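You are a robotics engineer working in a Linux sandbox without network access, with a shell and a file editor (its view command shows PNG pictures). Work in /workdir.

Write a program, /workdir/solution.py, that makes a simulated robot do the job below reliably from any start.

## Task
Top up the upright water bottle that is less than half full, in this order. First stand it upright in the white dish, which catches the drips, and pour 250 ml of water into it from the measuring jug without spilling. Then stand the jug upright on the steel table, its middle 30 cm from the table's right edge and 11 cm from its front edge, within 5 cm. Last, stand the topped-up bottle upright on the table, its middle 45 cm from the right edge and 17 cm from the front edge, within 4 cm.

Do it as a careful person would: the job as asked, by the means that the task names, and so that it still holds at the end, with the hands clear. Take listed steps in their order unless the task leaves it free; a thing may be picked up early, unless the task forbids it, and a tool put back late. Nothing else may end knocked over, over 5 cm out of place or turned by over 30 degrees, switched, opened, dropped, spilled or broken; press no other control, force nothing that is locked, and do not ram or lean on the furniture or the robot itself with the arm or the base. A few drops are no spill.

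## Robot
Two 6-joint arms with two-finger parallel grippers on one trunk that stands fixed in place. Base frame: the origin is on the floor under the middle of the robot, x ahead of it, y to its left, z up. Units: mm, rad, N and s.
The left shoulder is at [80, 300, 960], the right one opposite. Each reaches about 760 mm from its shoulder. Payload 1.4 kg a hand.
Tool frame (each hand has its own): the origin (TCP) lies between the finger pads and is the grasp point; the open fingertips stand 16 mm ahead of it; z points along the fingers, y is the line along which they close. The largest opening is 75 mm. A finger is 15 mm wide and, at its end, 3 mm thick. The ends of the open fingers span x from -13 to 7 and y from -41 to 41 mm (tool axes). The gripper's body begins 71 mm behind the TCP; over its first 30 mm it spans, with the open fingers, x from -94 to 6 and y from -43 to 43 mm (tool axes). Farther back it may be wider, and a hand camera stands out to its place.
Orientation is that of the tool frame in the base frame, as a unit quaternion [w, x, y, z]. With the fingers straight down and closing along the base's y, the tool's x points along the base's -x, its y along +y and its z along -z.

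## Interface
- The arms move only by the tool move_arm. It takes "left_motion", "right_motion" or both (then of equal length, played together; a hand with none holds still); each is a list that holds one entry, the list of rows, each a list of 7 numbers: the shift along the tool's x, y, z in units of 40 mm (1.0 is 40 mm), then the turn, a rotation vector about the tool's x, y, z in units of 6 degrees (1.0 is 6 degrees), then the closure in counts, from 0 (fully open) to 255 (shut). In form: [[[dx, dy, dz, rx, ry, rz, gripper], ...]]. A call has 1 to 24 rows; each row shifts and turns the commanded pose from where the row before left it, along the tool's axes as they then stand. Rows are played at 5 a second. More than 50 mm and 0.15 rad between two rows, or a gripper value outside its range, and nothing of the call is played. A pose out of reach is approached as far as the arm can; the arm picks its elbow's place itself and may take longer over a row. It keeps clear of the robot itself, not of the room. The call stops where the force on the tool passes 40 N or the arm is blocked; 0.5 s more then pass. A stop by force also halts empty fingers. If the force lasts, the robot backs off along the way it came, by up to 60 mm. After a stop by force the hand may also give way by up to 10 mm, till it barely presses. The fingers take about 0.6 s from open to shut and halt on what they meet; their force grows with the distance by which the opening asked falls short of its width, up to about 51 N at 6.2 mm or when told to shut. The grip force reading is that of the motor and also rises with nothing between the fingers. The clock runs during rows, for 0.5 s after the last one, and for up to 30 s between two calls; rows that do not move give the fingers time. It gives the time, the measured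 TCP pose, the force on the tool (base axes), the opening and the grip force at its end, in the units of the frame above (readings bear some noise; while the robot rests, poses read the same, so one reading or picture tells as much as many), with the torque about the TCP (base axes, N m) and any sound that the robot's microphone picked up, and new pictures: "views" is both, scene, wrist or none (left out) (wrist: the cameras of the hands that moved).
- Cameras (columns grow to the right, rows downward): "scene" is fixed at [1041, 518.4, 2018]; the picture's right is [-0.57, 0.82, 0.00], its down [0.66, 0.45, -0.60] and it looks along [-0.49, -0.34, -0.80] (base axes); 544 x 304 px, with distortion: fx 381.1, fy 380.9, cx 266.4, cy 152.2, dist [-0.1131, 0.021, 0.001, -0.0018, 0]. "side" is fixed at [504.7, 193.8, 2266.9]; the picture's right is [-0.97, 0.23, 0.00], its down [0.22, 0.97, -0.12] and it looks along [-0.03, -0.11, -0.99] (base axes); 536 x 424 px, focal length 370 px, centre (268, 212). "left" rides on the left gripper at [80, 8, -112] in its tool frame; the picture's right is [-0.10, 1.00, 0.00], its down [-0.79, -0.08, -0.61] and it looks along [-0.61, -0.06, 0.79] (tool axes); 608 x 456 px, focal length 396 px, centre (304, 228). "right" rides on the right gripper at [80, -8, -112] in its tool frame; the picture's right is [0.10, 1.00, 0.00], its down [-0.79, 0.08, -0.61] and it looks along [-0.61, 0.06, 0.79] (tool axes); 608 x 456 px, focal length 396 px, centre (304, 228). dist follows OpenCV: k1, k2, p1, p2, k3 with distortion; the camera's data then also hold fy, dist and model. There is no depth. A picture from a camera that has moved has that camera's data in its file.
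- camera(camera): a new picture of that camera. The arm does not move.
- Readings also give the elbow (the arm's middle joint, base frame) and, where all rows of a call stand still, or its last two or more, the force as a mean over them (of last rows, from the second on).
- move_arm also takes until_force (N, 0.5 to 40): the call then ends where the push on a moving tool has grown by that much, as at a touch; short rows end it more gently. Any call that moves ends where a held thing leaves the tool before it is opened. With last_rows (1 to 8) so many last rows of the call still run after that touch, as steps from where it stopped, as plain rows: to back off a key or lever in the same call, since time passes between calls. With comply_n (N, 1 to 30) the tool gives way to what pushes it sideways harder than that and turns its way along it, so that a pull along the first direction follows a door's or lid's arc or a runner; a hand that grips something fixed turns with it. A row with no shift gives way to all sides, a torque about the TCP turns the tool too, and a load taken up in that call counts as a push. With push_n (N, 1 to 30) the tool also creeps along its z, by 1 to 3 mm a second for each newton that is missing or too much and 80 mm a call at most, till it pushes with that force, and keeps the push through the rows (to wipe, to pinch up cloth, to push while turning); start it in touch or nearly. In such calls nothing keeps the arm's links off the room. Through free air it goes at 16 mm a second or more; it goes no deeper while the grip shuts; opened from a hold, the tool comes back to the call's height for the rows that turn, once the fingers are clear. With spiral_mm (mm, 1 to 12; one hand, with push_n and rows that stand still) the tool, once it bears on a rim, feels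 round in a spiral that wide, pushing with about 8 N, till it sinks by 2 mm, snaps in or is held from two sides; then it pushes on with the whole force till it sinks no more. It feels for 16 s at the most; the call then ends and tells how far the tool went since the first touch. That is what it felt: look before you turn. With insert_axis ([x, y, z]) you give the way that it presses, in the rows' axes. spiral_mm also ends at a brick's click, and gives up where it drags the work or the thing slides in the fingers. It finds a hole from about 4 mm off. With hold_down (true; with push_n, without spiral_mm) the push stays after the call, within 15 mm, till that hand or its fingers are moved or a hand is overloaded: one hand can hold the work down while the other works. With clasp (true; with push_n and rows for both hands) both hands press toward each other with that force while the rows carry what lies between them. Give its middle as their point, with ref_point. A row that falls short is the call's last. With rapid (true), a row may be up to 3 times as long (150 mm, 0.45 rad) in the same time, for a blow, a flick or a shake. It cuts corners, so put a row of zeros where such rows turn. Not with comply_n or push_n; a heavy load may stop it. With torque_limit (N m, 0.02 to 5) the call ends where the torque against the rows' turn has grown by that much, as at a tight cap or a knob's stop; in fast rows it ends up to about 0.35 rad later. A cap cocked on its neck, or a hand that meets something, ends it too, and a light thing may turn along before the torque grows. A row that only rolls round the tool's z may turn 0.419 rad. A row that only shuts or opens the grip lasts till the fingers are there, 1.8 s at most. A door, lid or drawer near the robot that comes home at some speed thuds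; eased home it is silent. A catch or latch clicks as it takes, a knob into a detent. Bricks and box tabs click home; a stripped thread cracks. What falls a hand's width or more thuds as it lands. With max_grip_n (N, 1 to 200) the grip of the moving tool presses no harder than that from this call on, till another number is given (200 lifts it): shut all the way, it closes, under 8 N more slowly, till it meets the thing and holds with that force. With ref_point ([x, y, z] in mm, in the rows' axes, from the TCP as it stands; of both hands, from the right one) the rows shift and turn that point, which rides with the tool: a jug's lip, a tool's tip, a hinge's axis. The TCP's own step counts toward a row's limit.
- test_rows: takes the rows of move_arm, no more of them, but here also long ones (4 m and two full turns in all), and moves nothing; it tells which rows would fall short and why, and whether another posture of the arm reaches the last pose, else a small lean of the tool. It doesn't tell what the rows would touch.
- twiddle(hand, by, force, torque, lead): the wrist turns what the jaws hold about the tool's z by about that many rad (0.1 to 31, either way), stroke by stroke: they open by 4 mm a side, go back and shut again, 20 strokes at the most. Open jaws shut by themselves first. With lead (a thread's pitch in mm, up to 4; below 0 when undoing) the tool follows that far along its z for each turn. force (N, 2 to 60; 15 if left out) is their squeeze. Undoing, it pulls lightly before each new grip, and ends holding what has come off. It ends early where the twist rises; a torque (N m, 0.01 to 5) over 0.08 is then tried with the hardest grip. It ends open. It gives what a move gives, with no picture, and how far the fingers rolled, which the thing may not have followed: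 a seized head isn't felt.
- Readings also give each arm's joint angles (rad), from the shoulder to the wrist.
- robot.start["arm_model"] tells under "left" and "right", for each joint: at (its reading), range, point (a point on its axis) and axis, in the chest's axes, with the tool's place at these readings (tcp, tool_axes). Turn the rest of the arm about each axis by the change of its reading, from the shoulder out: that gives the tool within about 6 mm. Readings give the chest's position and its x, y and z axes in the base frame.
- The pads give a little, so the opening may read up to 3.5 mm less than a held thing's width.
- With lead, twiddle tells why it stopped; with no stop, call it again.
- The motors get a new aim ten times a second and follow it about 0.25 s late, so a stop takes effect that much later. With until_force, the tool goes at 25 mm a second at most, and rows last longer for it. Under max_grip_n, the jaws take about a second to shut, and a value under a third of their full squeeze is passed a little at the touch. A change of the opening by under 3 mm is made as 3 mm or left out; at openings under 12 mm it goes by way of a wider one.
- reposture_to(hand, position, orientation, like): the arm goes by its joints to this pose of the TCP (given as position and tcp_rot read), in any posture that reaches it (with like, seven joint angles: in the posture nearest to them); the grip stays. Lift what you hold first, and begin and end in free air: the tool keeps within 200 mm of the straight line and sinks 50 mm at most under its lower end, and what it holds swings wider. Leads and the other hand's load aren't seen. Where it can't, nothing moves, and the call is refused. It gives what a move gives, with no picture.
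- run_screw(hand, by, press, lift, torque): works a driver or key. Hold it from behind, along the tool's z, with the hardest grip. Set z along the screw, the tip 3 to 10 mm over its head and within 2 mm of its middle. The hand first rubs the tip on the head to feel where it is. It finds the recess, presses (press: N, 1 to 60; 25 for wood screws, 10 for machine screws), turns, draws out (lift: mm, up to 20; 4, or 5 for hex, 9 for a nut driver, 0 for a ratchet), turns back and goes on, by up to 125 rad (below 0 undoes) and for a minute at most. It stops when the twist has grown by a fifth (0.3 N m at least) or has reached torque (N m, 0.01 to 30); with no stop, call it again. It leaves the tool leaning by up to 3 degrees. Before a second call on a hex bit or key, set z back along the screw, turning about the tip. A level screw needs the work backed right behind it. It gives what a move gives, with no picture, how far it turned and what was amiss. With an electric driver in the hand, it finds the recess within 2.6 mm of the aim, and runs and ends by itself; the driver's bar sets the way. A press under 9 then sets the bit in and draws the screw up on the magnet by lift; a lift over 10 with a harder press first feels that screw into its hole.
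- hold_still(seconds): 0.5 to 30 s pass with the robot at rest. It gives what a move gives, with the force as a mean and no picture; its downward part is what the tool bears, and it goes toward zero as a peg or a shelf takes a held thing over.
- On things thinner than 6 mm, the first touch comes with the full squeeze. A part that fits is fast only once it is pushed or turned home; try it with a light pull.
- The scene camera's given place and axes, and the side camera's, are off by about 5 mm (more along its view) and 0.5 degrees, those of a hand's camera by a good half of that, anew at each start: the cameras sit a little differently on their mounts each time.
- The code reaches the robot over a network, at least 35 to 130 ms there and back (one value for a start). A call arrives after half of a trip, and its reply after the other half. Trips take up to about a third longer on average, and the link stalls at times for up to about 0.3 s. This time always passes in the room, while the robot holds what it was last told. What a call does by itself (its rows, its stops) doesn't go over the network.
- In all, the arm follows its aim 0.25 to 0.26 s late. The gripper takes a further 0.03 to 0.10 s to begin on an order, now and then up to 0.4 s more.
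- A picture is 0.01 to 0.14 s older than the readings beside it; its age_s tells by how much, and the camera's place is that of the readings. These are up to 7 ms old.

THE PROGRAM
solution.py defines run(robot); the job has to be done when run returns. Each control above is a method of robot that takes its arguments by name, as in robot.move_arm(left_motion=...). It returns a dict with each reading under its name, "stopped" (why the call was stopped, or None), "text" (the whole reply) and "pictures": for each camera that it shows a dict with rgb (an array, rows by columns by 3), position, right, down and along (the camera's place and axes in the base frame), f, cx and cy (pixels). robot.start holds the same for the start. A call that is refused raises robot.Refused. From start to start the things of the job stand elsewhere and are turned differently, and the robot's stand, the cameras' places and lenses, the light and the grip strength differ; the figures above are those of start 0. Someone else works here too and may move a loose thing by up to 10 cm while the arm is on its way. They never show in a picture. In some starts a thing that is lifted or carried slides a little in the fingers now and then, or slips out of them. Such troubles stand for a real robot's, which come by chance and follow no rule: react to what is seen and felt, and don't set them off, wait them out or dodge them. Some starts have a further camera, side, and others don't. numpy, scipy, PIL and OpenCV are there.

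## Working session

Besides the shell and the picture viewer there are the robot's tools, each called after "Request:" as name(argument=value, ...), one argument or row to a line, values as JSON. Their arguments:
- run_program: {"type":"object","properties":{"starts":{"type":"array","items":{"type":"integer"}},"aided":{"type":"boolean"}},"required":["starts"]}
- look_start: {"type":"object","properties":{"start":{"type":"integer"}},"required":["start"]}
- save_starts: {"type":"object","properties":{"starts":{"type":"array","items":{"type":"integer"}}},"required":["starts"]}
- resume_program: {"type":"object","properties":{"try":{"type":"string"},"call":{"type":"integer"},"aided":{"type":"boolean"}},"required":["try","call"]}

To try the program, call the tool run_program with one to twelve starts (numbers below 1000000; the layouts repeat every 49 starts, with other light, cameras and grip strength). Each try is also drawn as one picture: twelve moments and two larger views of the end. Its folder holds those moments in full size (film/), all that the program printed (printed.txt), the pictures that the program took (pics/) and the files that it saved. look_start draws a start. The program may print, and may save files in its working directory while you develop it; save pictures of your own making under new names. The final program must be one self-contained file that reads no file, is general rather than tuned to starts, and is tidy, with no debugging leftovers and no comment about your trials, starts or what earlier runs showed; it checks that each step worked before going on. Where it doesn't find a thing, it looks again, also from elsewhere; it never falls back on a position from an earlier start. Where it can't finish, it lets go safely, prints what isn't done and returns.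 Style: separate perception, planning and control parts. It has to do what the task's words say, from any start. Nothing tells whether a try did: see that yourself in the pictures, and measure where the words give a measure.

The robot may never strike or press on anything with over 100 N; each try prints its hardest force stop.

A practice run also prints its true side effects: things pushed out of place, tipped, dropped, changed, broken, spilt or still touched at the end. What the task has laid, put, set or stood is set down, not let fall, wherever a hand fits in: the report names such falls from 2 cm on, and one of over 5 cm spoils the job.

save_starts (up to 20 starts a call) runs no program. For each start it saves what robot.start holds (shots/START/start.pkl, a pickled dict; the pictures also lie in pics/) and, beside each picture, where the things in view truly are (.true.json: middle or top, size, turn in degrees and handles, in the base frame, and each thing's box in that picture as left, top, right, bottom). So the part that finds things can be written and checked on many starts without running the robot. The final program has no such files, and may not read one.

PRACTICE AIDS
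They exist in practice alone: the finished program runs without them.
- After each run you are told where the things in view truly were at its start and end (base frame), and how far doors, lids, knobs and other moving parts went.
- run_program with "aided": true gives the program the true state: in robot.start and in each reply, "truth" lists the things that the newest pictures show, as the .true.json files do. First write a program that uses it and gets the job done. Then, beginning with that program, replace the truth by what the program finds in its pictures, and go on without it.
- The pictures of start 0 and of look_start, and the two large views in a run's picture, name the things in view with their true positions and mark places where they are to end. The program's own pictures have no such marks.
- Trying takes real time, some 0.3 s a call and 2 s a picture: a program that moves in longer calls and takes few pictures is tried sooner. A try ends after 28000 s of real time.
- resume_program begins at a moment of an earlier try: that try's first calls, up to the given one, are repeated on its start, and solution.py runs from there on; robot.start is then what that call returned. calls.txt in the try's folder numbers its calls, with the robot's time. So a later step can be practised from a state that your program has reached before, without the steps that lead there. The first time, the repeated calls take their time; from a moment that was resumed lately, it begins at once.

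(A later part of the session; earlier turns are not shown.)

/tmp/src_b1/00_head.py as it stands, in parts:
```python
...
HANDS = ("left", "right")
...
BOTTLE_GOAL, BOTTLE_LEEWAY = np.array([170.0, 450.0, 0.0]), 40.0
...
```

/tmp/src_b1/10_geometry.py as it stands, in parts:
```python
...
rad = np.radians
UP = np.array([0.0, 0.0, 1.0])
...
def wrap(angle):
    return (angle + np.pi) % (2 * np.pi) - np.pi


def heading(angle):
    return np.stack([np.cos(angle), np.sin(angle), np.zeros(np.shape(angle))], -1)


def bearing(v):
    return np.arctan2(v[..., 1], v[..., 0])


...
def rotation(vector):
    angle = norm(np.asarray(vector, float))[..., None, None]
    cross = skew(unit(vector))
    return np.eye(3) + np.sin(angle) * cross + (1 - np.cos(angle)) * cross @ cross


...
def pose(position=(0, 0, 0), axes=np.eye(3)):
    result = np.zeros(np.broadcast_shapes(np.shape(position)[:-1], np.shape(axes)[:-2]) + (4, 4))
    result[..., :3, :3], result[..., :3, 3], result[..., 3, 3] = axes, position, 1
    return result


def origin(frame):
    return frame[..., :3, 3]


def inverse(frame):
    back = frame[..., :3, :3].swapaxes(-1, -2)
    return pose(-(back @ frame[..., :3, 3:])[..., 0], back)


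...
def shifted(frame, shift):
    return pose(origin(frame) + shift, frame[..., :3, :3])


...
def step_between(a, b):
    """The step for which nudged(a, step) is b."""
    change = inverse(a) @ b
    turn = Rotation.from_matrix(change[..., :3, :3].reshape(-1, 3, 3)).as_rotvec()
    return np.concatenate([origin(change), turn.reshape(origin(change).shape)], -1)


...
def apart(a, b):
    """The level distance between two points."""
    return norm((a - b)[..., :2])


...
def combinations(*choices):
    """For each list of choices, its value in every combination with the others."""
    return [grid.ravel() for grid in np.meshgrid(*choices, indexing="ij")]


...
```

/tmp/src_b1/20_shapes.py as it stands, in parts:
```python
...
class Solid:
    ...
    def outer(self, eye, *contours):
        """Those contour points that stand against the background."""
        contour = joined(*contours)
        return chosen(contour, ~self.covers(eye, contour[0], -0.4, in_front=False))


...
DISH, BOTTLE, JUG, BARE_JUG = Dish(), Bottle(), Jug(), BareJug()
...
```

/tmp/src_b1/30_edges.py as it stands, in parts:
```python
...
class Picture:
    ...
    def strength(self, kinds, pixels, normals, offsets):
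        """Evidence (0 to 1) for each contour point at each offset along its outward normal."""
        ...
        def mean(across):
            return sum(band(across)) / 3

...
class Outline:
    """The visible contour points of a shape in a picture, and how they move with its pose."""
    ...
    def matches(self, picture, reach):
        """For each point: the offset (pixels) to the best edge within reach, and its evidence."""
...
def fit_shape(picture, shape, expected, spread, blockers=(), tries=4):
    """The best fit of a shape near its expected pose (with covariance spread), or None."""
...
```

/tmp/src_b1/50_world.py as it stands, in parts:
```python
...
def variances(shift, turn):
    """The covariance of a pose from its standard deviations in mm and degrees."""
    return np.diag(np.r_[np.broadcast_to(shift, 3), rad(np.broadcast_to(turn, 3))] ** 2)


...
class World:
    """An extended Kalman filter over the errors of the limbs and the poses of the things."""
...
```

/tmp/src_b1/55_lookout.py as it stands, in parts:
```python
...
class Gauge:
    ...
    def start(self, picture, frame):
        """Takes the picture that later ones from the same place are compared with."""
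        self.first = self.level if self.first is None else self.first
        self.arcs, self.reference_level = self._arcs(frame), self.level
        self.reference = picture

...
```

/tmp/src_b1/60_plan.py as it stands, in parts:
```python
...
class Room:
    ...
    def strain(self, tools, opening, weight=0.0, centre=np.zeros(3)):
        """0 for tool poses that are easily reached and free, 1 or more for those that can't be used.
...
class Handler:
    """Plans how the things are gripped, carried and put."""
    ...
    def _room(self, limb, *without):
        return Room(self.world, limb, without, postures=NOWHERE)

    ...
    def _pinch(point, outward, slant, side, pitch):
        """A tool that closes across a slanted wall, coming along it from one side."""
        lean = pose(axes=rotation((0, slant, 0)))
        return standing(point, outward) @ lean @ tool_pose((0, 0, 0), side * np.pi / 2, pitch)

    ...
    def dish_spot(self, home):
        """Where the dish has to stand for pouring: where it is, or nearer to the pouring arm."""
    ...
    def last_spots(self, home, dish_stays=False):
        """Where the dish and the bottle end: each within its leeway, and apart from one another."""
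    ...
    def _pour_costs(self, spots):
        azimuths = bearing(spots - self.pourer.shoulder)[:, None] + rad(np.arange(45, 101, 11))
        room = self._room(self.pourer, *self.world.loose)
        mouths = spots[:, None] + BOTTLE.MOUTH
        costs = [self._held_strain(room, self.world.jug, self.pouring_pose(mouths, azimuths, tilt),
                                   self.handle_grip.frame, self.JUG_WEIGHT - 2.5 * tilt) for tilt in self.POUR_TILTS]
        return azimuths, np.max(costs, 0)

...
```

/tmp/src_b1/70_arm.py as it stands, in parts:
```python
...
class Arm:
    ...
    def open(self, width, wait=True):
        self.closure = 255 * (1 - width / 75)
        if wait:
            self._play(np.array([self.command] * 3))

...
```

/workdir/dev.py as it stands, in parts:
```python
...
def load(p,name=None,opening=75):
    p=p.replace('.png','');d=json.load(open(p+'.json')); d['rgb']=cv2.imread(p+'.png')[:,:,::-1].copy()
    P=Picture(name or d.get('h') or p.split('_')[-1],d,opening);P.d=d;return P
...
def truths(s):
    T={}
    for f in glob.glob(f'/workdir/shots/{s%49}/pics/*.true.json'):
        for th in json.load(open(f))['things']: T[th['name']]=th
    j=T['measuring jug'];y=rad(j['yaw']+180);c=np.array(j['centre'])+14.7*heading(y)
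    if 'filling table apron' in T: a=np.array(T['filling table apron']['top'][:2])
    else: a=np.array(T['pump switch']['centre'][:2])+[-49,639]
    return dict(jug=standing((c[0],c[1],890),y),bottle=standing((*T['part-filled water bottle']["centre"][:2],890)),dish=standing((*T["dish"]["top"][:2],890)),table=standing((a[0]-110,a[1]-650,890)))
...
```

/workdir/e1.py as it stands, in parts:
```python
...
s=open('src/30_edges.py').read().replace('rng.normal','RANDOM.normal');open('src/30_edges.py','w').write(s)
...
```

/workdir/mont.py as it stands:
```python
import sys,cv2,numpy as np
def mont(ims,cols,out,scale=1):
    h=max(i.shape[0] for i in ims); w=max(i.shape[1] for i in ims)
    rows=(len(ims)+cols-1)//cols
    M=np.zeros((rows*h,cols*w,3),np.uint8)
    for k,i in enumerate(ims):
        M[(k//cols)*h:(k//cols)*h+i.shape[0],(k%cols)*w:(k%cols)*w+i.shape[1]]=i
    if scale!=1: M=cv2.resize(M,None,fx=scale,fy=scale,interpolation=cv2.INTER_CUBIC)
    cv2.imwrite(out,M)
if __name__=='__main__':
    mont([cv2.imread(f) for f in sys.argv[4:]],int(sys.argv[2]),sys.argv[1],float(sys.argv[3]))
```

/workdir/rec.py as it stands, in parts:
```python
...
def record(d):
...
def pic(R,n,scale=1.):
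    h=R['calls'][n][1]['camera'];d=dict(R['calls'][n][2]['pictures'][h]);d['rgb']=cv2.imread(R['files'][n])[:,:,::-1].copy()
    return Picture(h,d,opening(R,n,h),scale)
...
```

```bash
cd /workdir; cat dev.py | head -60; export OMP_NUM_THREADS=1 OPENBLAS_NUM_THREADS=1; cat > t40.py <<'E'
from dev import *
for n in range(39):
    st=pickle.load(open(f'shots/{n}/start.pkl','rb'));T=truths(n);w=World(st)
    for t in [w.table,*w.loose]:
        t.frame=T[t.name];t.found=t.sure=True
    w.jug.shape=JUG;H=Handler(w);d=w.dish.spot;s=H.dish_spot(d);c=w.table.spot
    L,R=(w.limbs[h].shoulder for h in HANDS);ds,bs=H.last_spots(d)
    print(n,'corner',c[:2].round(),'dish',(d-c)[:2].round(),f'L{apart(d,L):.0f} R{apart(d,R):.0f} | pour shift {apart(s,d):.0f} L{apart(s,L):.0f} R{apart(s,R):.0f} cost {H._pour_costs(d[None]+DISH.FLOOR)[1].min():.2f}->{H._pour_costs(s[None]+DISH.FLOOR)[1].min():.2f} | goal gap {apart(d,c+BOTTLE_GOAL):.0f} last shift {apart(ds,d):.0f} b {apart(bs,c+BOTTLE_GOAL):.0f} | bottle',(w.bottle.spot-c)[:2].round(),'jug',(w.jug.spot-c)[:2].round())
E
timeout 500 python3 t40.py
```

```text
import json,glob,pickle,os,sys,time
from mont import mont
for _f in sorted(glob.glob('/workdir/src/*.py')): exec(compile(open(_f).read(),_f,'exec'))
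np.set_printoptions(precision=2,suppress=True,linewidth=170)
def load(p,name=None,opening=75):
    p=p.replace('.png','');d=json.load(open(p+'.json')); d['rgb']=cv2.imread(p+'.png')[:,:,::-1].copy()
    P=Picture(name or d.get('h') or p.split('_')[-1],d,opening);P.d=d;return P
COL=[(0,0,255),(0,255,0),(0,255,255),(255,0,255),(255,255,0)]
def draw(P,uvs,s=1,crop=None,txt='',r=3):
    im=P.rgb[:,:,::-1].copy(); o=np.zeros(2)
    if crop is not None: im=im[crop[1]:crop[1]+crop[3],crop[0]:crop[0]+crop[2]]; o=np.array(crop[:2])
    im=cv2.resize(im,None,fx=s,fy=s,interpolation=cv2.INTER_CUBIC)
    for k,uv in enumerate(uvs):
        for u in uv:
            if np.all(np.abs(u)<5000): cv2.circle(im,tuple(int(x) for x in np.round(((u-o+.5)*s-.5)*4)),r,COL[k%5],-1,cv2.LINE_AA,2)
    cv2.putText(im,txt,(5,im.shape[0]-8),0,.55,(255,255,255),1,cv2.LINE_AA)
    return im
def truths(s):
    T={}
    for f in glob.glob(f'/workdir/shots/{s%49}/pics/*.true.json'):
        for th in json.load(open(f))['things']: T[th['name']]=th
    j=T['measuring jug'];y=rad(j['yaw']+180);c=np.array(j['centre'])+14.7*heading(y)
    if 'filling table apron' in T: a=np.array(T['filling table apron']['top'][:2])
    else: a=np.array(T['pump switch']['centre'][:2])+[-49,639]
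    return dict(jug=standing((c[0],c[1],890),y),bottle=standing((*T['part-filled water bottle']["centre"][:2],890)),dish=standing((*T["dish"]["top"][:2],890)),table=standing((a[0]-110,a[1]-650,890)))
def adj(T):
    R=T[:3,:3];p=T[:3,3];S=np.array([[0,-p[2],p[1]],[p[2],0,-p[0]],[-p[1],p[0],0]]);return np.block([[R,S@R],[np.zeros((3,3)),R]])
def plot(x,ys,lo,hi,txt='',marks=(),size=(400,190),cols=((0,0,255),(0,160,0),(255,0,0),(0,0,0),(200,0,200))):
    im=np.full((size[1],size[0],3),255,np.uint8);X=lambda v:(np.asarray(v)-x[0])/(x[-1]-x[0])*(size[0]-1);Y=lambda v:(hi-np.clip(v,lo,hi))/(hi-lo)*(size[1]-1)
    cv2.line(im,(0,int(Y(0))),(size[0],int(Y(0))),(180,180,180))
    for m in marks: cv2.line(im,(int(X(m)),0),(int(X(m)),size[1]),(0,200,220))
    for y,c in zip(ys,cols): cv2.polylines(im,[np.int32(np.c_[X(x),Y(y)])],False,c,1,cv2.LINE_AA)
    cv2.rectangle(im,(0,0),(size[0]-1,size[1]-1),(0,0,0));cv2.putText(im,txt,(5,15),0,.45,(0,0,0),1,cv2.LINE_AA);return im
0 corner [ 425. -530.] dish [110. 531.] L561 R562 | pour shift 0 L561 R562 cost 0.00->0.00 | goal gap 101 last shift 0 b 7 | bottle [166. 655.] jug [144. 237.]
1 corner [ 525. -480.] dish [ 70. 540.] L586 R645 | pour shift 65 L610 R605 cost 9.15->0.02 | goal gap 135 last shift 0 b 16 | bottle [126. 657.] jug [209. 301.]
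2 corner [ 525. -530.] dish [ 65. 536.] L606 R612 | pour shift 20 L613 R599 cost 0.51->0.00 | goal gap 136 last shift 0 b 18 | bottle [102. 664.] jug [219. 350.]
3 corner [ 525. -530.] dish [ 90. 532.] L630 R632 | pour shift 35 L626 R600 cost 5.65->0.00 | goal gap 115 last shift 0 b 4 | bottle [138. 659.] jug [ 98. 325.]
4 corner [ 475. -580.] dish [ 52. 520.] L590 R525 | pour shift 0 L590 R525 cost 0.00->0.00 | goal gap 137 last shift 0 b 0 | bottle [108. 666.] jug [214. 278.]
5 corner [ 425. -530.] dish [161. 476.] L634 R581 | pour shift 0 L634 R581 cost 0.00->0.00 | goal gap 28 last shift 39 b 28 | bottle [170. 663.] jug [126. 274.]
6 corner [ 525. -480.] dish [160. 517.] L678 R710 | pour shift 110 L615 R600 cost 10.00->0.00 | goal gap 68 last shift 33 b 17 | bottle [181. 644.] jug [162. 260.]
7 corner [ 475. -480.] dish [ 90. 535.] L561 R617 | pour shift 20 L552 R597 cost 1.82->0.00 | goal gap 117 last shift 0 b 0 | bottle [124. 665.] jug [100. 353.]
8 corner [ 475. -530.] dish [ 70. 540.] L565 R575 | pour shift 0 L565 R575 cost 0.00->0.00 | goal gap 135 last shift 0 b 27 | bottle [107. 663.] jug [198. 344.]
9 corner [ 475. -530.] dish [ 70. 540.] L565 R576 | pour shift 0 L565 R576 cost 0.00->0.00 | goal gap 135 last shift 0 b 0 | bottle [216. 670.] jug [223. 293.]
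10 corner [ 425. -530.] dish [ 54. 532.] L514 R516 | pour shift 0 L514 R516 cost 0.00->0.00 | goal gap 142 last shift 0 b 0 | bottle [129. 654.] jug [ 73. 335.]
11 corner [ 475. -580.] dish [ 81. 529.] L608 R555 | pour shift 0 L608 R555 cost 0.00->0.00 | goal gap 119 last shift 0 b 0 | bottle [168. 654.] jug [158. 259.]
12 corner [ 425. -530.] dish [141. 515.] L596 R581 | pour shift 0 L596 R581 cost 0.00->0.00 | goal gap 71 last shift 34 b 3 | bottle [140. 669.] jug [ 62. 241.]
13 corner [ 475. -580.] dish [117. 512.] L647 R580 | pour shift 0 L647 R580 cost 0.00->0.00 | goal gap 82 last shift 34 b 19 | bottle [127. 665.] jug [180. 310.]
14 corner [ 475. -530.] dish [ 84. 514.] L590 R574 | pour shift 0 L590 R574 cost 0.00->0.00 | goal gap 107 last shift 0 b 0 | bottle [109. 664.] jug [153. 282.]
15 corner [ 525. -530.] dish [ 50. 537.] L593 R600 | pour shift 0 L593 R600 cost 0.00->0.00 | goal gap 148 last shift 0 b 0 | bottle [156. 668.] jug [139. 300.]
16 corner [ 475. -530.] dish [144. 537.] L631 R638 | pour shift 35 L613 R603 cost 7.24->0.00 | goal gap 91 last shift 28 b 17 | bottle [125. 668.] jug [143. 357.]
17 corner [ 525. -530.] dish [104. 516.] L650 R637 | pour shift 35 L631 R602 cost 7.00->0.00 | goal gap 93 last shift 0 b 18 | bottle [175. 661.] jug [ 87. 343.]
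18 corner [ 475. -530.] dish [ 77. 528.] L577 R575 | pour shift 0 L577 R575 cost 0.00->0.00 | goal gap 121 last shift 0 b 0 | bottle [172. 659.] jug [123. 324.]
19 corner [ 525. -580.] dish [145. 531.] L703 R660 | pour shift 65 L665 R595 cost 10.00->0.00 | goal gap 85 last shift 23 b 0 | bottle [ 95. 659.] jug [100. 259.]
20 corner [ 525. -580.] dish [ 56. 529.] L628 R578 | pour shift 0 L628 R578 cost 0.00->0.00 | goal gap 139 last shift 0 b 0 | bottle [192. 635.] jug [ 57. 275.]
21 corner [ 425. -580.] dish [128. 540.] L599 R557 | pour shift 0 L599 R557 cost 0.00->0.00 | goal gap 99 last shift 0 b 8 | bottle [116. 668.] jug [ 96. 254.]
22 corner [ 475. -530.] dish [ 51. 531.] L554 R555 | pour shift 0 L554 R555 cost 0.00->0.00 | goal gap 144 last shift 0 b 0 | bottle [173. 654.] jug [125. 250.]
23 corner [ 475. -480.] dish [ 59. 620.] L500 R647 | pour shift 80 L535 R598 cost 9.67->0.00 | goal gap 203 last shift 0 b 0 | bottle [202. 669.] jug [ 90. 346.]
24 corner [ 475. -580.] dish [ 70. 540.] L592 R550 | pour shift 0 L592 R550 cost 0.00->0.00 | goal gap 135 last shift 0 b 9 | bottle [184. 652.] jug [194. 348.]
25 corner [ 475. -530.] dish [ 56. 637.] L509 R622 | pour shift 35 L524 R601 cost 3.15->0.00 | goal gap 219 last shift 0 b 0 | bottle [196. 660.] jug [100. 256.]
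26 corner [ 475. -480.] dish [ 73. 490.] L568 R578 | pour shift 0 L568 R578 cost 0.00->0.00 | goal gap 105 last shift 0 b 4 | bottle [114. 639.] jug [203. 294.]
27 corner [ 475. -530.] dish [146. 537.] L633 R640 | pour shift 35 L614 R605 cost 7.68->0.01 | goal gap 90 last shift 35 b 24 | bottle [154. 658.] jug [179. 381.]
28 corner [ 525. -580.] dish [147. 517.] L711 R656 | pour shift 65 L673 R591 cost 10.00->0.00 | goal gap 71 last shift 34 b 3 | bottle [139. 661.] jug [ 78. 289.]
29 corner [ 475. -480.] dish [ 70. 540.] L541 R604 | pour shift 0 L541 R604 cost 0.01->0.01 | goal gap 135 last shift 0 b 3 | bottle [194. 640.] jug [127. 340.]
30 corner [ 475. -530.] dish [ 70. 540.] L565 R575 | pour shift 0 L565 R575 cost 0.00->0.00 | goal gap 135 last shift 0 b 0 | bottle [173. 656.] jug [194. 325.]
31 corner [ 475. -530.] dish [ 89. 545.] L579 R594 | pour shift 0 L579 R594 cost 0.00->0.00 | goal gap 125 last shift 0 b 0 | bottle [152. 666.] jug [ 68. 245.]
32 corner [ 475. -530.] dish [113. 502.] L622 R594 | pour shift 0 L622 R594 cost 0.00->0.00 | goal gap 77 last shift 31 b 0 | bottle [187. 668.] jug [176. 319.]
33 corner [ 475. -530.] dish [ 70. 540.] L565 R576 | pour shift 0 L565 R576 cost 0.00->0.00 | goal gap 135 last shift 0 b 0 | bottle [164. 657.] jug [ 65. 378.]
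34 corner [ 425. -530.] dish [112. 542.] L557 R570 | pour shift 0 L557 R570 cost 0.00->0.00 | goal gap 109 last shift 0 b 0 | bottle [203. 655.] jug [ 92. 319.]
35 corner [ 475. -530.] dish [ 49. 528.] L553 R551 | pour shift 0 L553 R551 cost 0.00->0.00 | goal gap 144 last shift 0 b 21 | bottle [125. 662.] jug [148. 362.]
36 corner [ 475. -480.] dish [155. 518.] L627 R663 | pour shift 65 L593 R598 cost 10.00->0.00 | goal gap 70 last shift 34 b 3 | bottle [ 92. 667.] jug [218. 295.]
37 corner [ 425. -530.] dish [ 70. 540.] L523 R534 | pour shift 0 L523 R534 cost 0.00->0.00 | goal gap 135 last shift 0 b 16 | bottle [203. 649.] jug [133. 358.]
38 corner [ 425. -580.] dish [163. 507.] L647 R575 | pour shift 0 L647 R575 cost 0.00->0.00 | goal gap 57 last shift 34 b 15 | bottle [163. 669.] jug [ 68. 244.]
```

```bash
cd /workdir; for s in 1 5 6 14 21 23 28 35; do echo "== $s"; grep "POUR tilt" runs/017_start$s/log.txt | awk '{printf "%s:%s ", $6,$12}' | sed 's#[0-9.]*/##g' | cut -c1-420; echo; grep -A7 -m1 " lift<take_jug" runs/017_start$s/log.txt | grep -o "miss\[[^]]*\]\| W[0-9.]* lead[0-9]*" | tr '\n' ' '; echo; done
```

```text
== 1
27.4:0 30.7:0 34.9:0 37.3:0 39.2:0 41.2:0 42.9:0 44.8:0 46.4:0 47.7:6 49.0:11 50.2:29 51.1:54 51.6:71 51.6:79 52.2:89 53.4:107 54.3:125 55.0:142 55.4:153 55.7:164 56.7:176 58.0:202 58.0:215 58.0:225 57.9:239 

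miss[ 2.  0. -2.]  W6.7 lead77 miss[ 2.  1. -2.]  W6.7 lead77 miss[ 1.  1. -1.]  W6.7 lead77 miss[ 1.  1. -1.]  W6.7 lead77 miss[  0.   3. -20.]  W6.7 lead77 miss[-1.  4.  0.]  W6.7 lead77 
== 5
5.1:0 8.3:0 12.2:0 15.5:0 17.8:0 20.8:0 22.9:0 25.5:0 27.7:0 30.2:0 32.4:0 34.4:0 36.4:0 38.4:0 40.2:0 42.1:0 44.3:0 11.1:0 14.3:0 18.7:0 21.1:0 23.9:0 26.0:0 28.6:0 30.8:0 32.8:0 34.9:0 37.3:0 39.2:0 40.6:0 42.8:0 44.0:0 46.2:0 47.5:0 8.9:0 12.5:0 16.4:0 18.8:0 21.5:0 23.9:0 26.7:0 28.6:0 31.4:0 33.0:0 35.3:0 37.2:0 39.2:0 41.3:0 42.9:0 44.5:0 46.1:0 12.7:0 16.5:0 20.5:0 23.1:0 25.4:0 28.0:0 30.6:0 32.4:0 34.7:0 36.

miss[1. 2. 3.]  W6.7 lead38 miss[  3.   3. -11.]  W6.7 lead39 miss[ 4.  3. -2.]  W9.2 lead51 miss[ 3.  0. -5.]  W0.0 lead0 
== 6
9.7:0 13.4:0 17.0:0 19.9:0 22.4:0 25.0:0 27.3:0 29.5:0 31.7:0 33.7:0 35.9:0 38.0:0 39.9:0 41.5:0 43.4:0 45.0:0 47.0:11 8.6:11 12.1:11 16.2:11 18.9:11 21.6:11 23.8:11 26.0:11 28.6:11 30.9:11 32.8:11 35.1:11 37.1:11 39.0:11 41.0:11 42.5:11 44.5:11 46.1:11 7.6:11 11.2:11 15.3:11 18.1:11 20.6:11 23.0:11 25.8:11 27.8:11 29.7:11 32.2:11 34.3:11 36.4:11 38.6:11 40.3:11 42.1:11 43.8:11 45.5:11 8.3:11 11.7:11 15.6:11 18.4:11 

miss[ 1.  1. -0.]  W6.7 lead72 miss[2. 2. 1.]  W6.7 lead72 miss[3. 4. 5.]  W6.7 lead72 miss[  3.   4. -32.]  W6.7 lead73 miss[  5.   3. -12.]  W6.7 lead73 miss[7. 4. 1.]  W8.8 lead92 
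== 14
11.8:0 15.0:0 19.2:0 21.8:0 24.5:0 27.0:0 29.0:0 31.3:0 33.6:0 35.7:0 37.8:0 39.5:0 41.0:0 43.1:0 45.0:0 46.4:0 47.8:14 10.1:14 13.5:14 17.9:14 20.5:14 23.1:14 25.4:14 27.7:14 29.7:14 32.2:14 34.5:14 36.3:14 38.4:14 40.3:14 42.2:14 43.7:14 45.2:14 46.9:14 11.4:14 14.8:14 19.4:14 21.7:14 24.4:14 27.0:14 28.7:14 31.2:14 33.6:14 35.7:14 37.2:14 39.4:14 41.0:14 43.0:14 44.7:14 46.5:14 47.9:14 10.3:14 13.4:14 17.5:14 20.5

miss[ 0.  0. -1.]  W6.7 lead77 miss[1. 0. 0.]  W6.7 lead77 miss[1. 2. 2.]  W6.7 lead77 miss[  2.   1. -30.]  W6.7 lead78 miss[  3.   2. -18.]  W6.7 lead78 miss[ 5.  2. -9.]  W9.0 lead102 miss[7. 3. 2.]  W9.0 lead102 
== 21
5.4:0 9.0:0 13.6:0 15.8:0 18.5:0 20.9:0 23.4:0 25.7:0 28.1:0 30.4:0 32.8:0 34.8:0 37.0:0 38.7:0 40.5:0 42.2:0 44.0:0 10.2:0 13.8:0 18.1:0 20.6:0 23.2:0 25.4:0 28.1:0 30.5:0 32.1:0 34.6:0 36.5:0 38.7:0 40.5:0 42.1:0 44.1:0 45.5:0 47.5:11 9.6:11 13.0:11 17.4:11 19.9:11 22.5:11 25.2:11 27.1:11 29.6:11 31.9:11 33.7:11 36.0:11 37.8:11 39.8:11 41.7:11 43.6:11 45.1:11 46.6:11 34.1:11 38.1:11 42.0:11 43.9:11 44.6:11 46.2:11 

miss[1. 1. 2.]  W6.7 lead38 miss[  2.   1. -16.]  W6.7 lead39 miss[ 4.  1. -5.]  W9.3 lead53 miss[ 3.  0. -5.]  W0.0 lead0 
== 23
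9.9:0 12.7:0 17.1:0 19.5:0 22.4:0 24.6:0 26.9:0 29.3:0 31.7:0 33.8:0 35.6:0 37.9:0 39.5:0 41.4:0 43.2:0 44.9:0 46.4:0 8.5:0 11.8:0 15.8:0 18.4:0 21.4:0 23.6:0 26.2:0 28.3:0 30.6:0 32.6:0 34.9:0 36.6:0 38.9:0 40.6:0 42.8:0 44.0:0 45.8:0 7.1:0 10.6:0 14.8:0 17.1:0 20.0:0 22.8:0 25.1:0 27.3:0 29.4:0 31.8:0 33.9:0 36.3:0 37.8:0 39.8:0 41.9:0 43.3:0 44.9:0 6.6:0 9.9:0 13.9:0 16.7:0 19.6:0 22.1:0 24.6:0 26.7:0 29.1:0 31.1:

miss[ 1.  0. -1.]  W6.7 lead75 miss[ 1.  1. -0.]  W6.7 lead75 miss[ 1.  1. -0.]  W6.7 lead75 miss[2. 1. 0.]  W6.7 lead75 miss[  1.   0. -32.]  W6.7 lead76 miss[ -1.   1. -19.]  W6.7 lead76 miss[  1.   1. -12.]  W9.0 lead100 miss[ 4.  2. -2.]  W9.0 lead100 
== 28
15.9:0 19.2:0 23.5:0 26.3:0 28.4:0 30.8:0 32.9:0 35.1:0 37.3:0 39.0:0 41.2:0 42.8:0 44.3:0 46.1:0 47.6:0 48.9:9 50.4:26 50.9:43 51.8:65 52.2:71 52.9:87 53.9:100 54.6:121 55.5:138 56.1:153 56.1:162 57.6:180 58.0:197 58.6:209 58.6:220 58.6:233 58.5:242 51.6:245 51.3:242 

miss[ 0. -4.  4.]  W6.7 lead55 miss[  2.  -2. -21.]  W6.7 lead55 miss[  3.  -2. -12.]  W8.6 lead72 miss[ 6. -1. -8.]  W8.6 lead72 miss[ 6. -2. -6.]  W8.7 lead72 
== 35
12.8:0 16.3:0 20.4:0 22.9:0 25.5:0 27.9:0 30.2:0 32.4:0 34.7:0 36.6:0 38.4:0 40.3:0 42.0:0 43.9:0 45.9:9 46.6:9 48.2:14 49.5:11 12.8:11 15.7:11 20.3:11 22.5:11 25.1:11 27.5:11 29.9:11 32.3:11 34.0:11 36.2:11 38.4:11 40.2:11 42.0:11 43.6:11 45.3:11 46.6:11 48.8:11 14.3:11 17.6:11 21.9:11 24.7:11 26.9:11 29.2:11 31.3:11 33.6:11 35.8:11 37.8:11 39.7:11 41.2:11 43.2:11 45.0:11 46.4:11 48.0:11 49.6:23 21.1:23 24.3:23 28.9

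miss[-0. -1.  1.]  W6.7 lead83 miss[ 0. -1.  0.]  W6.7 lead83 miss[ 1. -1.  2.]  W6.7 lead83 miss[ 1. -2.  3.]  W6.7 lead83 miss[  3.  -0. -29.]  W6.7 lead84 miss[  2.  -1. -21.]  W6.7 lead84 miss[  3.  -0. -13.]  W8.5 lead106 miss[ 5.  0. -6.]  W8.5 lead106 
```

```bash
cd /workdir; grep -h REFUSED runs/01[78]_*/log.txt | cut -c1-250 | head; export OMP_NUM_THREADS=1 OPENBLAS_NUM_THREADS=1; cat > t41.py <<'E'
from dev import *
for n in [6,19,28,36,1,17,38,5,13,27,23]:
    st=pickle.load(open(f'shots/{n}/start.pkl','rb'));T=truths(n);w=World(st)
    for t in [w.table,*w.loose]:
        t.frame=T[t.name];t.found=t.sure=True
    w.jug.shape=JUG;H=Handler(w);d=w.dish;out=f'{n}'
    for limb in w.limbs.values():
        room=H._room(limb,d);out+=f' | {limb.hand[0]} {apart(d.spot,limb.shoulder):.0f}'
        for skew in (0,15,30):
            angles,sides,pitches=combinations(rad(np.arange(0,360,10)),(-1,1),rad([39,48,58]))
            points=heading(angles)*57+np.outer(41-5*np.tan(pitches),UP)
            G=H._pinch(points,angles,.2,sides,pitches)@pose((0,0,4))
            G=pose(origin(G),rotation(np.outer(sides*rad(skew),UP))@G[:,:3,:3])
            S=np.maximum(room.strain(d.pose@G,42),room.strain(d.pose@shifted(G,UP*45),42));k=np.argmin(S)
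            S2=np.maximum(room.strain(d.pose@G,42),room.strain(d.pose@shifted(G@pose((0,0,-25)),UP*25),42));k2=np.argmin(S2)
            out+=f' sk{skew}: {S[k]:.1f}/{S2[k2]:.1f} (a{np.degrees(wrap(angles[k2]-bearing(limb.shoulder-d.spot))):.0f} p{np.degrees(pitches[k2]):.0f})'
    print(out)
E
timeout 500 python3 t41.py
```

```text
6 | l 678 sk0: 0.4/0.0 (a53 p39) sk15: 0.0/0.0 (a53 p39) sk30: 0.0/0.0 (a-27 p39) | r 710 sk0: 10.0/5.5 (a-58 p39) sk15: 6.4/1.7 (a42 p39) sk30: 3.4/0.0 (a32 p39)
19 | l 703 sk0: 8.1/3.3 (a60 p39) sk15: 4.6/0.2 (a50 p39) sk30: 1.4/0.0 (a40 p39) | r 660 sk0: 0.0/0.0 (a68 p39) sk15: 0.0/0.0 (a58 p39) sk30: 0.0/0.0 (a-52 p39)
28 | l 711 sk0: 10.0/6.1 (a51 p39) sk15: 7.0/2.2 (a41 p39) sk30: 3.9/0.0 (a31 p39) | r 656 sk0: 0.0/0.0 (a49 p39) sk15: 0.0/0.0 (a49 p48) sk30: 0.0/0.0 (a-41 p39)
36 | l 627 sk0: 0.0/0.0 (a75 p39) sk15: 0.0/0.0 (a75 p39) sk30: 0.0/0.0 (a55 p39) | r 663 sk0: 0.0/0.0 (a-51 p39) sk15: 0.0/0.0 (a-51 p39) sk30: 0.0/0.0 (a-51 p39)
1 | l 586 sk0: 0.0/0.0 (a64 p58) sk15: 0.0/0.0 (a44 p58) sk30: 0.0/0.0 (a-36 p48) | r 645 sk0: 0.0/0.0 (a86 p39) sk15: 0.0/0.0 (a-54 p39) sk30: 0.0/0.0 (a-14 p39)
17 | l 650 sk0: 0.0/0.0 (a49 p39) sk15: 0.0/0.0 (a-41 p48) sk30: 0.0/0.0 (a-31 p39) | r 637 sk0: 0.0/0.0 (a-67 p48) sk15: 0.0/0.0 (a-47 p39) sk30: 0.0/0.0 (a-47 p39)
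38 | l 647 sk0: 0.0/0.0 (a55 p48) sk15: 0.0/0.0 (a-35 p39) sk30: 0.0/0.0 (a45 p39) | r 575 sk0: 0.0/0.0 (a-43 p48) sk15: 0.0/0.0 (a-23 p58) sk30: 0.0/0.0 (a37 p58)
5 | l 634 sk0: 0.0/0.0 (a44 p48) sk15: 0.0/0.0 (a-46 p48) sk30: 0.0/0.0 (a-36 p39) | r 581 sk0: 0.0/0.0 (a-65 p48) sk15: 0.0/0.0 (a-35 p58) sk30: 0.0/0.0 (a-75 p39)
13 | l 647 sk0: 0.0/0.0 (a65 p39) sk15: 0.0/0.0 (a65 p39) sk30: 0.0/0.0 (a15 p39) | r 580 sk0: 0.0/0.0 (a-44 p58) sk15: 0.0/0.0 (a-64 p58) sk30: 0.0/0.0 (a6 p58)
27 | l 633 sk0: 0.0/0.0 (a68 p48) sk15: 0.0/0.0 (a-22 p39) sk30: 0.0/0.0 (a28 p39) | r 640 sk0: 0.0/0.0 (a-49 p39) sk15: 0.0/0.0 (a-49 p48) sk30: 0.0/0.0 (a-49 p48)
23 | l 500 sk0: 0.0/0.0 (a79 p58) sk15: 0.0/0.0 (a-21 p48) sk30: 0.0/0.0 (a-61 p48) | r 647 sk0: 0.0/0.0 (a-43 p39) sk15: 0.0/0.0 (a37 p48) sk30: 0.0/0.0 (a57 p39)
```

```bash
cd /workdir; export OMP_NUM_THREADS=1 OPENBLAS_NUM_THREADS=1; for s in 1 28; do grep "fit bottle" runs/017_start$s/log.txt | awk '{printf "%s:%s/%s ", $1,$6,substr($7,3)}' | fold -w 220; echo; done; python3 rec.py 017_start1 3 116 168 172 173 182 206 raw && echo ok
```

```text
8:0.38/1.00 10:0.29/0.98 15:0.31/0.92 16:0.39/0.36 18:0.32/0.74 19:0.35/0.39 25:0.24/0.80 28:0.36/0.81 31:0.31/0.60 37:0.28/0.74 40:0.32/0.84 41:0.37/0.38 43:0.36/0.68 44:0.29/0.37 50:0.32/0.65 55:0.32/0.84 57:0.38/0.69 
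59:0.56/0.36 97:0.33/0.82 109:0.37/0.83 113:0.31/0.80 117:0.29/0.81 120:0.32/0.81 123:0.29/0.81 125:0.30/0.81 127:0.31/0.81 129:0.31/0.81 131:0.31/0.81 133:0.31/0.81 135:0.29/0.81 137:0.30/0.81 139:0.29/0.81 141:0.26/0.8
1 143:0.30/0.81 145:0.26/0.81 147:0.28/0.81 149:0.29/0.81 151:0.28/0.81 153:0.28/0.81 155:0.27/0.81 157:0.30/0.81 159:0.28/0.81 161:0.28/0.81 163:0.28/0.81 165:0.28/0.81 167:0.29/0.81 169:0.27/0.81 182:0.27/0.53 185:0.27
/0.82 186:0.36/0.36 188:0.30/0.76 189:0.28/0.38 195:0.31/0.61 197:0.32/0.71 200:0.27/0.82 208:0.30/1.00 
8:0.42/1.00 10:0.39/0.78 15:0.43/1.00 16:0.44/0.32 18:0.45/0.94 19:0.38/0.39 24:0.42/0.85 27:0.49/0.81 30:0.58/0.51 36:0.43/0.71 71:0.40/0.83 93:0.41/0.83 97:0.36/0.82 101:0.39/0.81 104:0.40/0.81 107:0.40/0.81 109:0.38/0
.81 111:0.36/0.81 113:0.34/0.81 115:0.35/0.81 117:0.33/0.81 119:0.34/0.81 121:0.35/0.81 123:0.34/0.82 125:0.35/0.81 127:0.35/0.81 129:0.35/0.81 131:0.35/0.81 133:0.32/0.81 135:0.33/0.81 137:0.32/0.81 139:0.32/0.81 141:0.
33/0.81 143:0.30/0.81 145:0.32/0.81 147:0.31/0.81 149:0.32/0.81 151:0.32/0.81 153:0.31/0.81 155:0.31/0.81 157:0.30/0.81 159:0.30/0.81 161:0.31/0.81 163:0.31/0.81 165:0.32/0.81 168:0.27/0.81 170:0.30/0.81 186:0.37/0.79 18
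7:0.49/0.38 189:0.37/0.72 190:0.38/0.36 197:0.42/0.61 199:0.30/0.66 201:0.31/0.70 211:0.32/0.84 213:0.33/0.84 Traceback (most recent call last):
  File "/workdir/rec.py", line 36, in <module>
    cols=int(a[1]);mont([overlay(R,n,marks='raw' not in a) for n in ns],cols,'v/a.png',min(1,1824/608/cols))
                         ~~~~~~~^^^^^^^^^^^^^^^^^^^^^^^^^^
  File "/workdir/rec.py", line 23, in overlay
    P=pic(R,n);E=R['est'][n];C=inverse(E['cam']);uvs=[]
  File "/workdir/rec.py", line 18, in pic
    h=R['calls'][n][1]['camera'];d=dict(R['calls'][n][2]['pictures'][h]);d['rgb']=cv2.imread(R['files'][n])[:,:,::-1].copy()
      ~~~~~~~~~~~~~~~~^^^^^^^^^^
KeyError: 'camera'
```

```bash
cd /workdir; export OMP_NUM_THREADS=1 OPENBLAS_NUM_THREADS=1; python3 rec.py 017_start1 3 116 169 172 173 182 206 raw && echo ok; cat > t42.py <<'E'
from rec import *
R=record(glob.glob('runs/'+sys.argv[1])[0])
for n in map(int,sys.argv[2:]):
    P=pic(R,n);E=R['est'][n];C=inverse(E['cam']);F=C@E['poses']['bottle'];bl=[(DISH,C@E['poses']['dish'])]
    f=fit_shape(P,BOTTLE,F,variances(2,.6),bl);o=Outline(P,BOTTLE,f.frame,bl);off,ev=o.matches(P,1.5)
    be=P.strength(o.kinds,o.pixels,o.normals,np.array([-8.,-5,5,8]))
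    print(n,f'score {f.score:.2f} share {f.share:.2f} su {f.surprise:.1f} ev {ev.mean():.2f} beside',be.mean(0),'step',step_between(F,f.frame))
E
python3 t42.py 017_start1 116 169 172 173 182 206
```

```text
ok
116 score 0.30 share 0.81 su 1.0 ev 0.58 beside [0.2  0.25 0.11 0.09] step [-1.32 -1.19  0.59 -0.   -0.   -0.  ]
169 score 0.28 share 0.81 su 0.4 ev 0.54 beside [0.23 0.2  0.1  0.07] step [-0.11  0.54  0.45  0.   -0.   -0.  ]
172 score 0.18 share 0.81 su 1.3 ev 0.48 beside [0.18 0.28 0.14 0.11] step [-0.37  1.16 -0.97  0.01 -0.   -0.  ]
173 score 0.17 share 0.81 su 0.6 ev 0.49 beside [0.19 0.28 0.13 0.09] step [-0.26  0.72 -0.43  0.   -0.    0.  ]
182 score 0.26 share 0.53 su 1.0 ev 0.57 beside [0.24 0.32 0.11 0.08] step [-1.12  0.76  1.19  0.   -0.   -0.  ]
206 score 0.18 share 0.96 su 1.6 ev 0.51 beside [0.24 0.24 0.17 0.13] step [-2.42 -1.09  0.26  0.01 -0.    0.  ]
```

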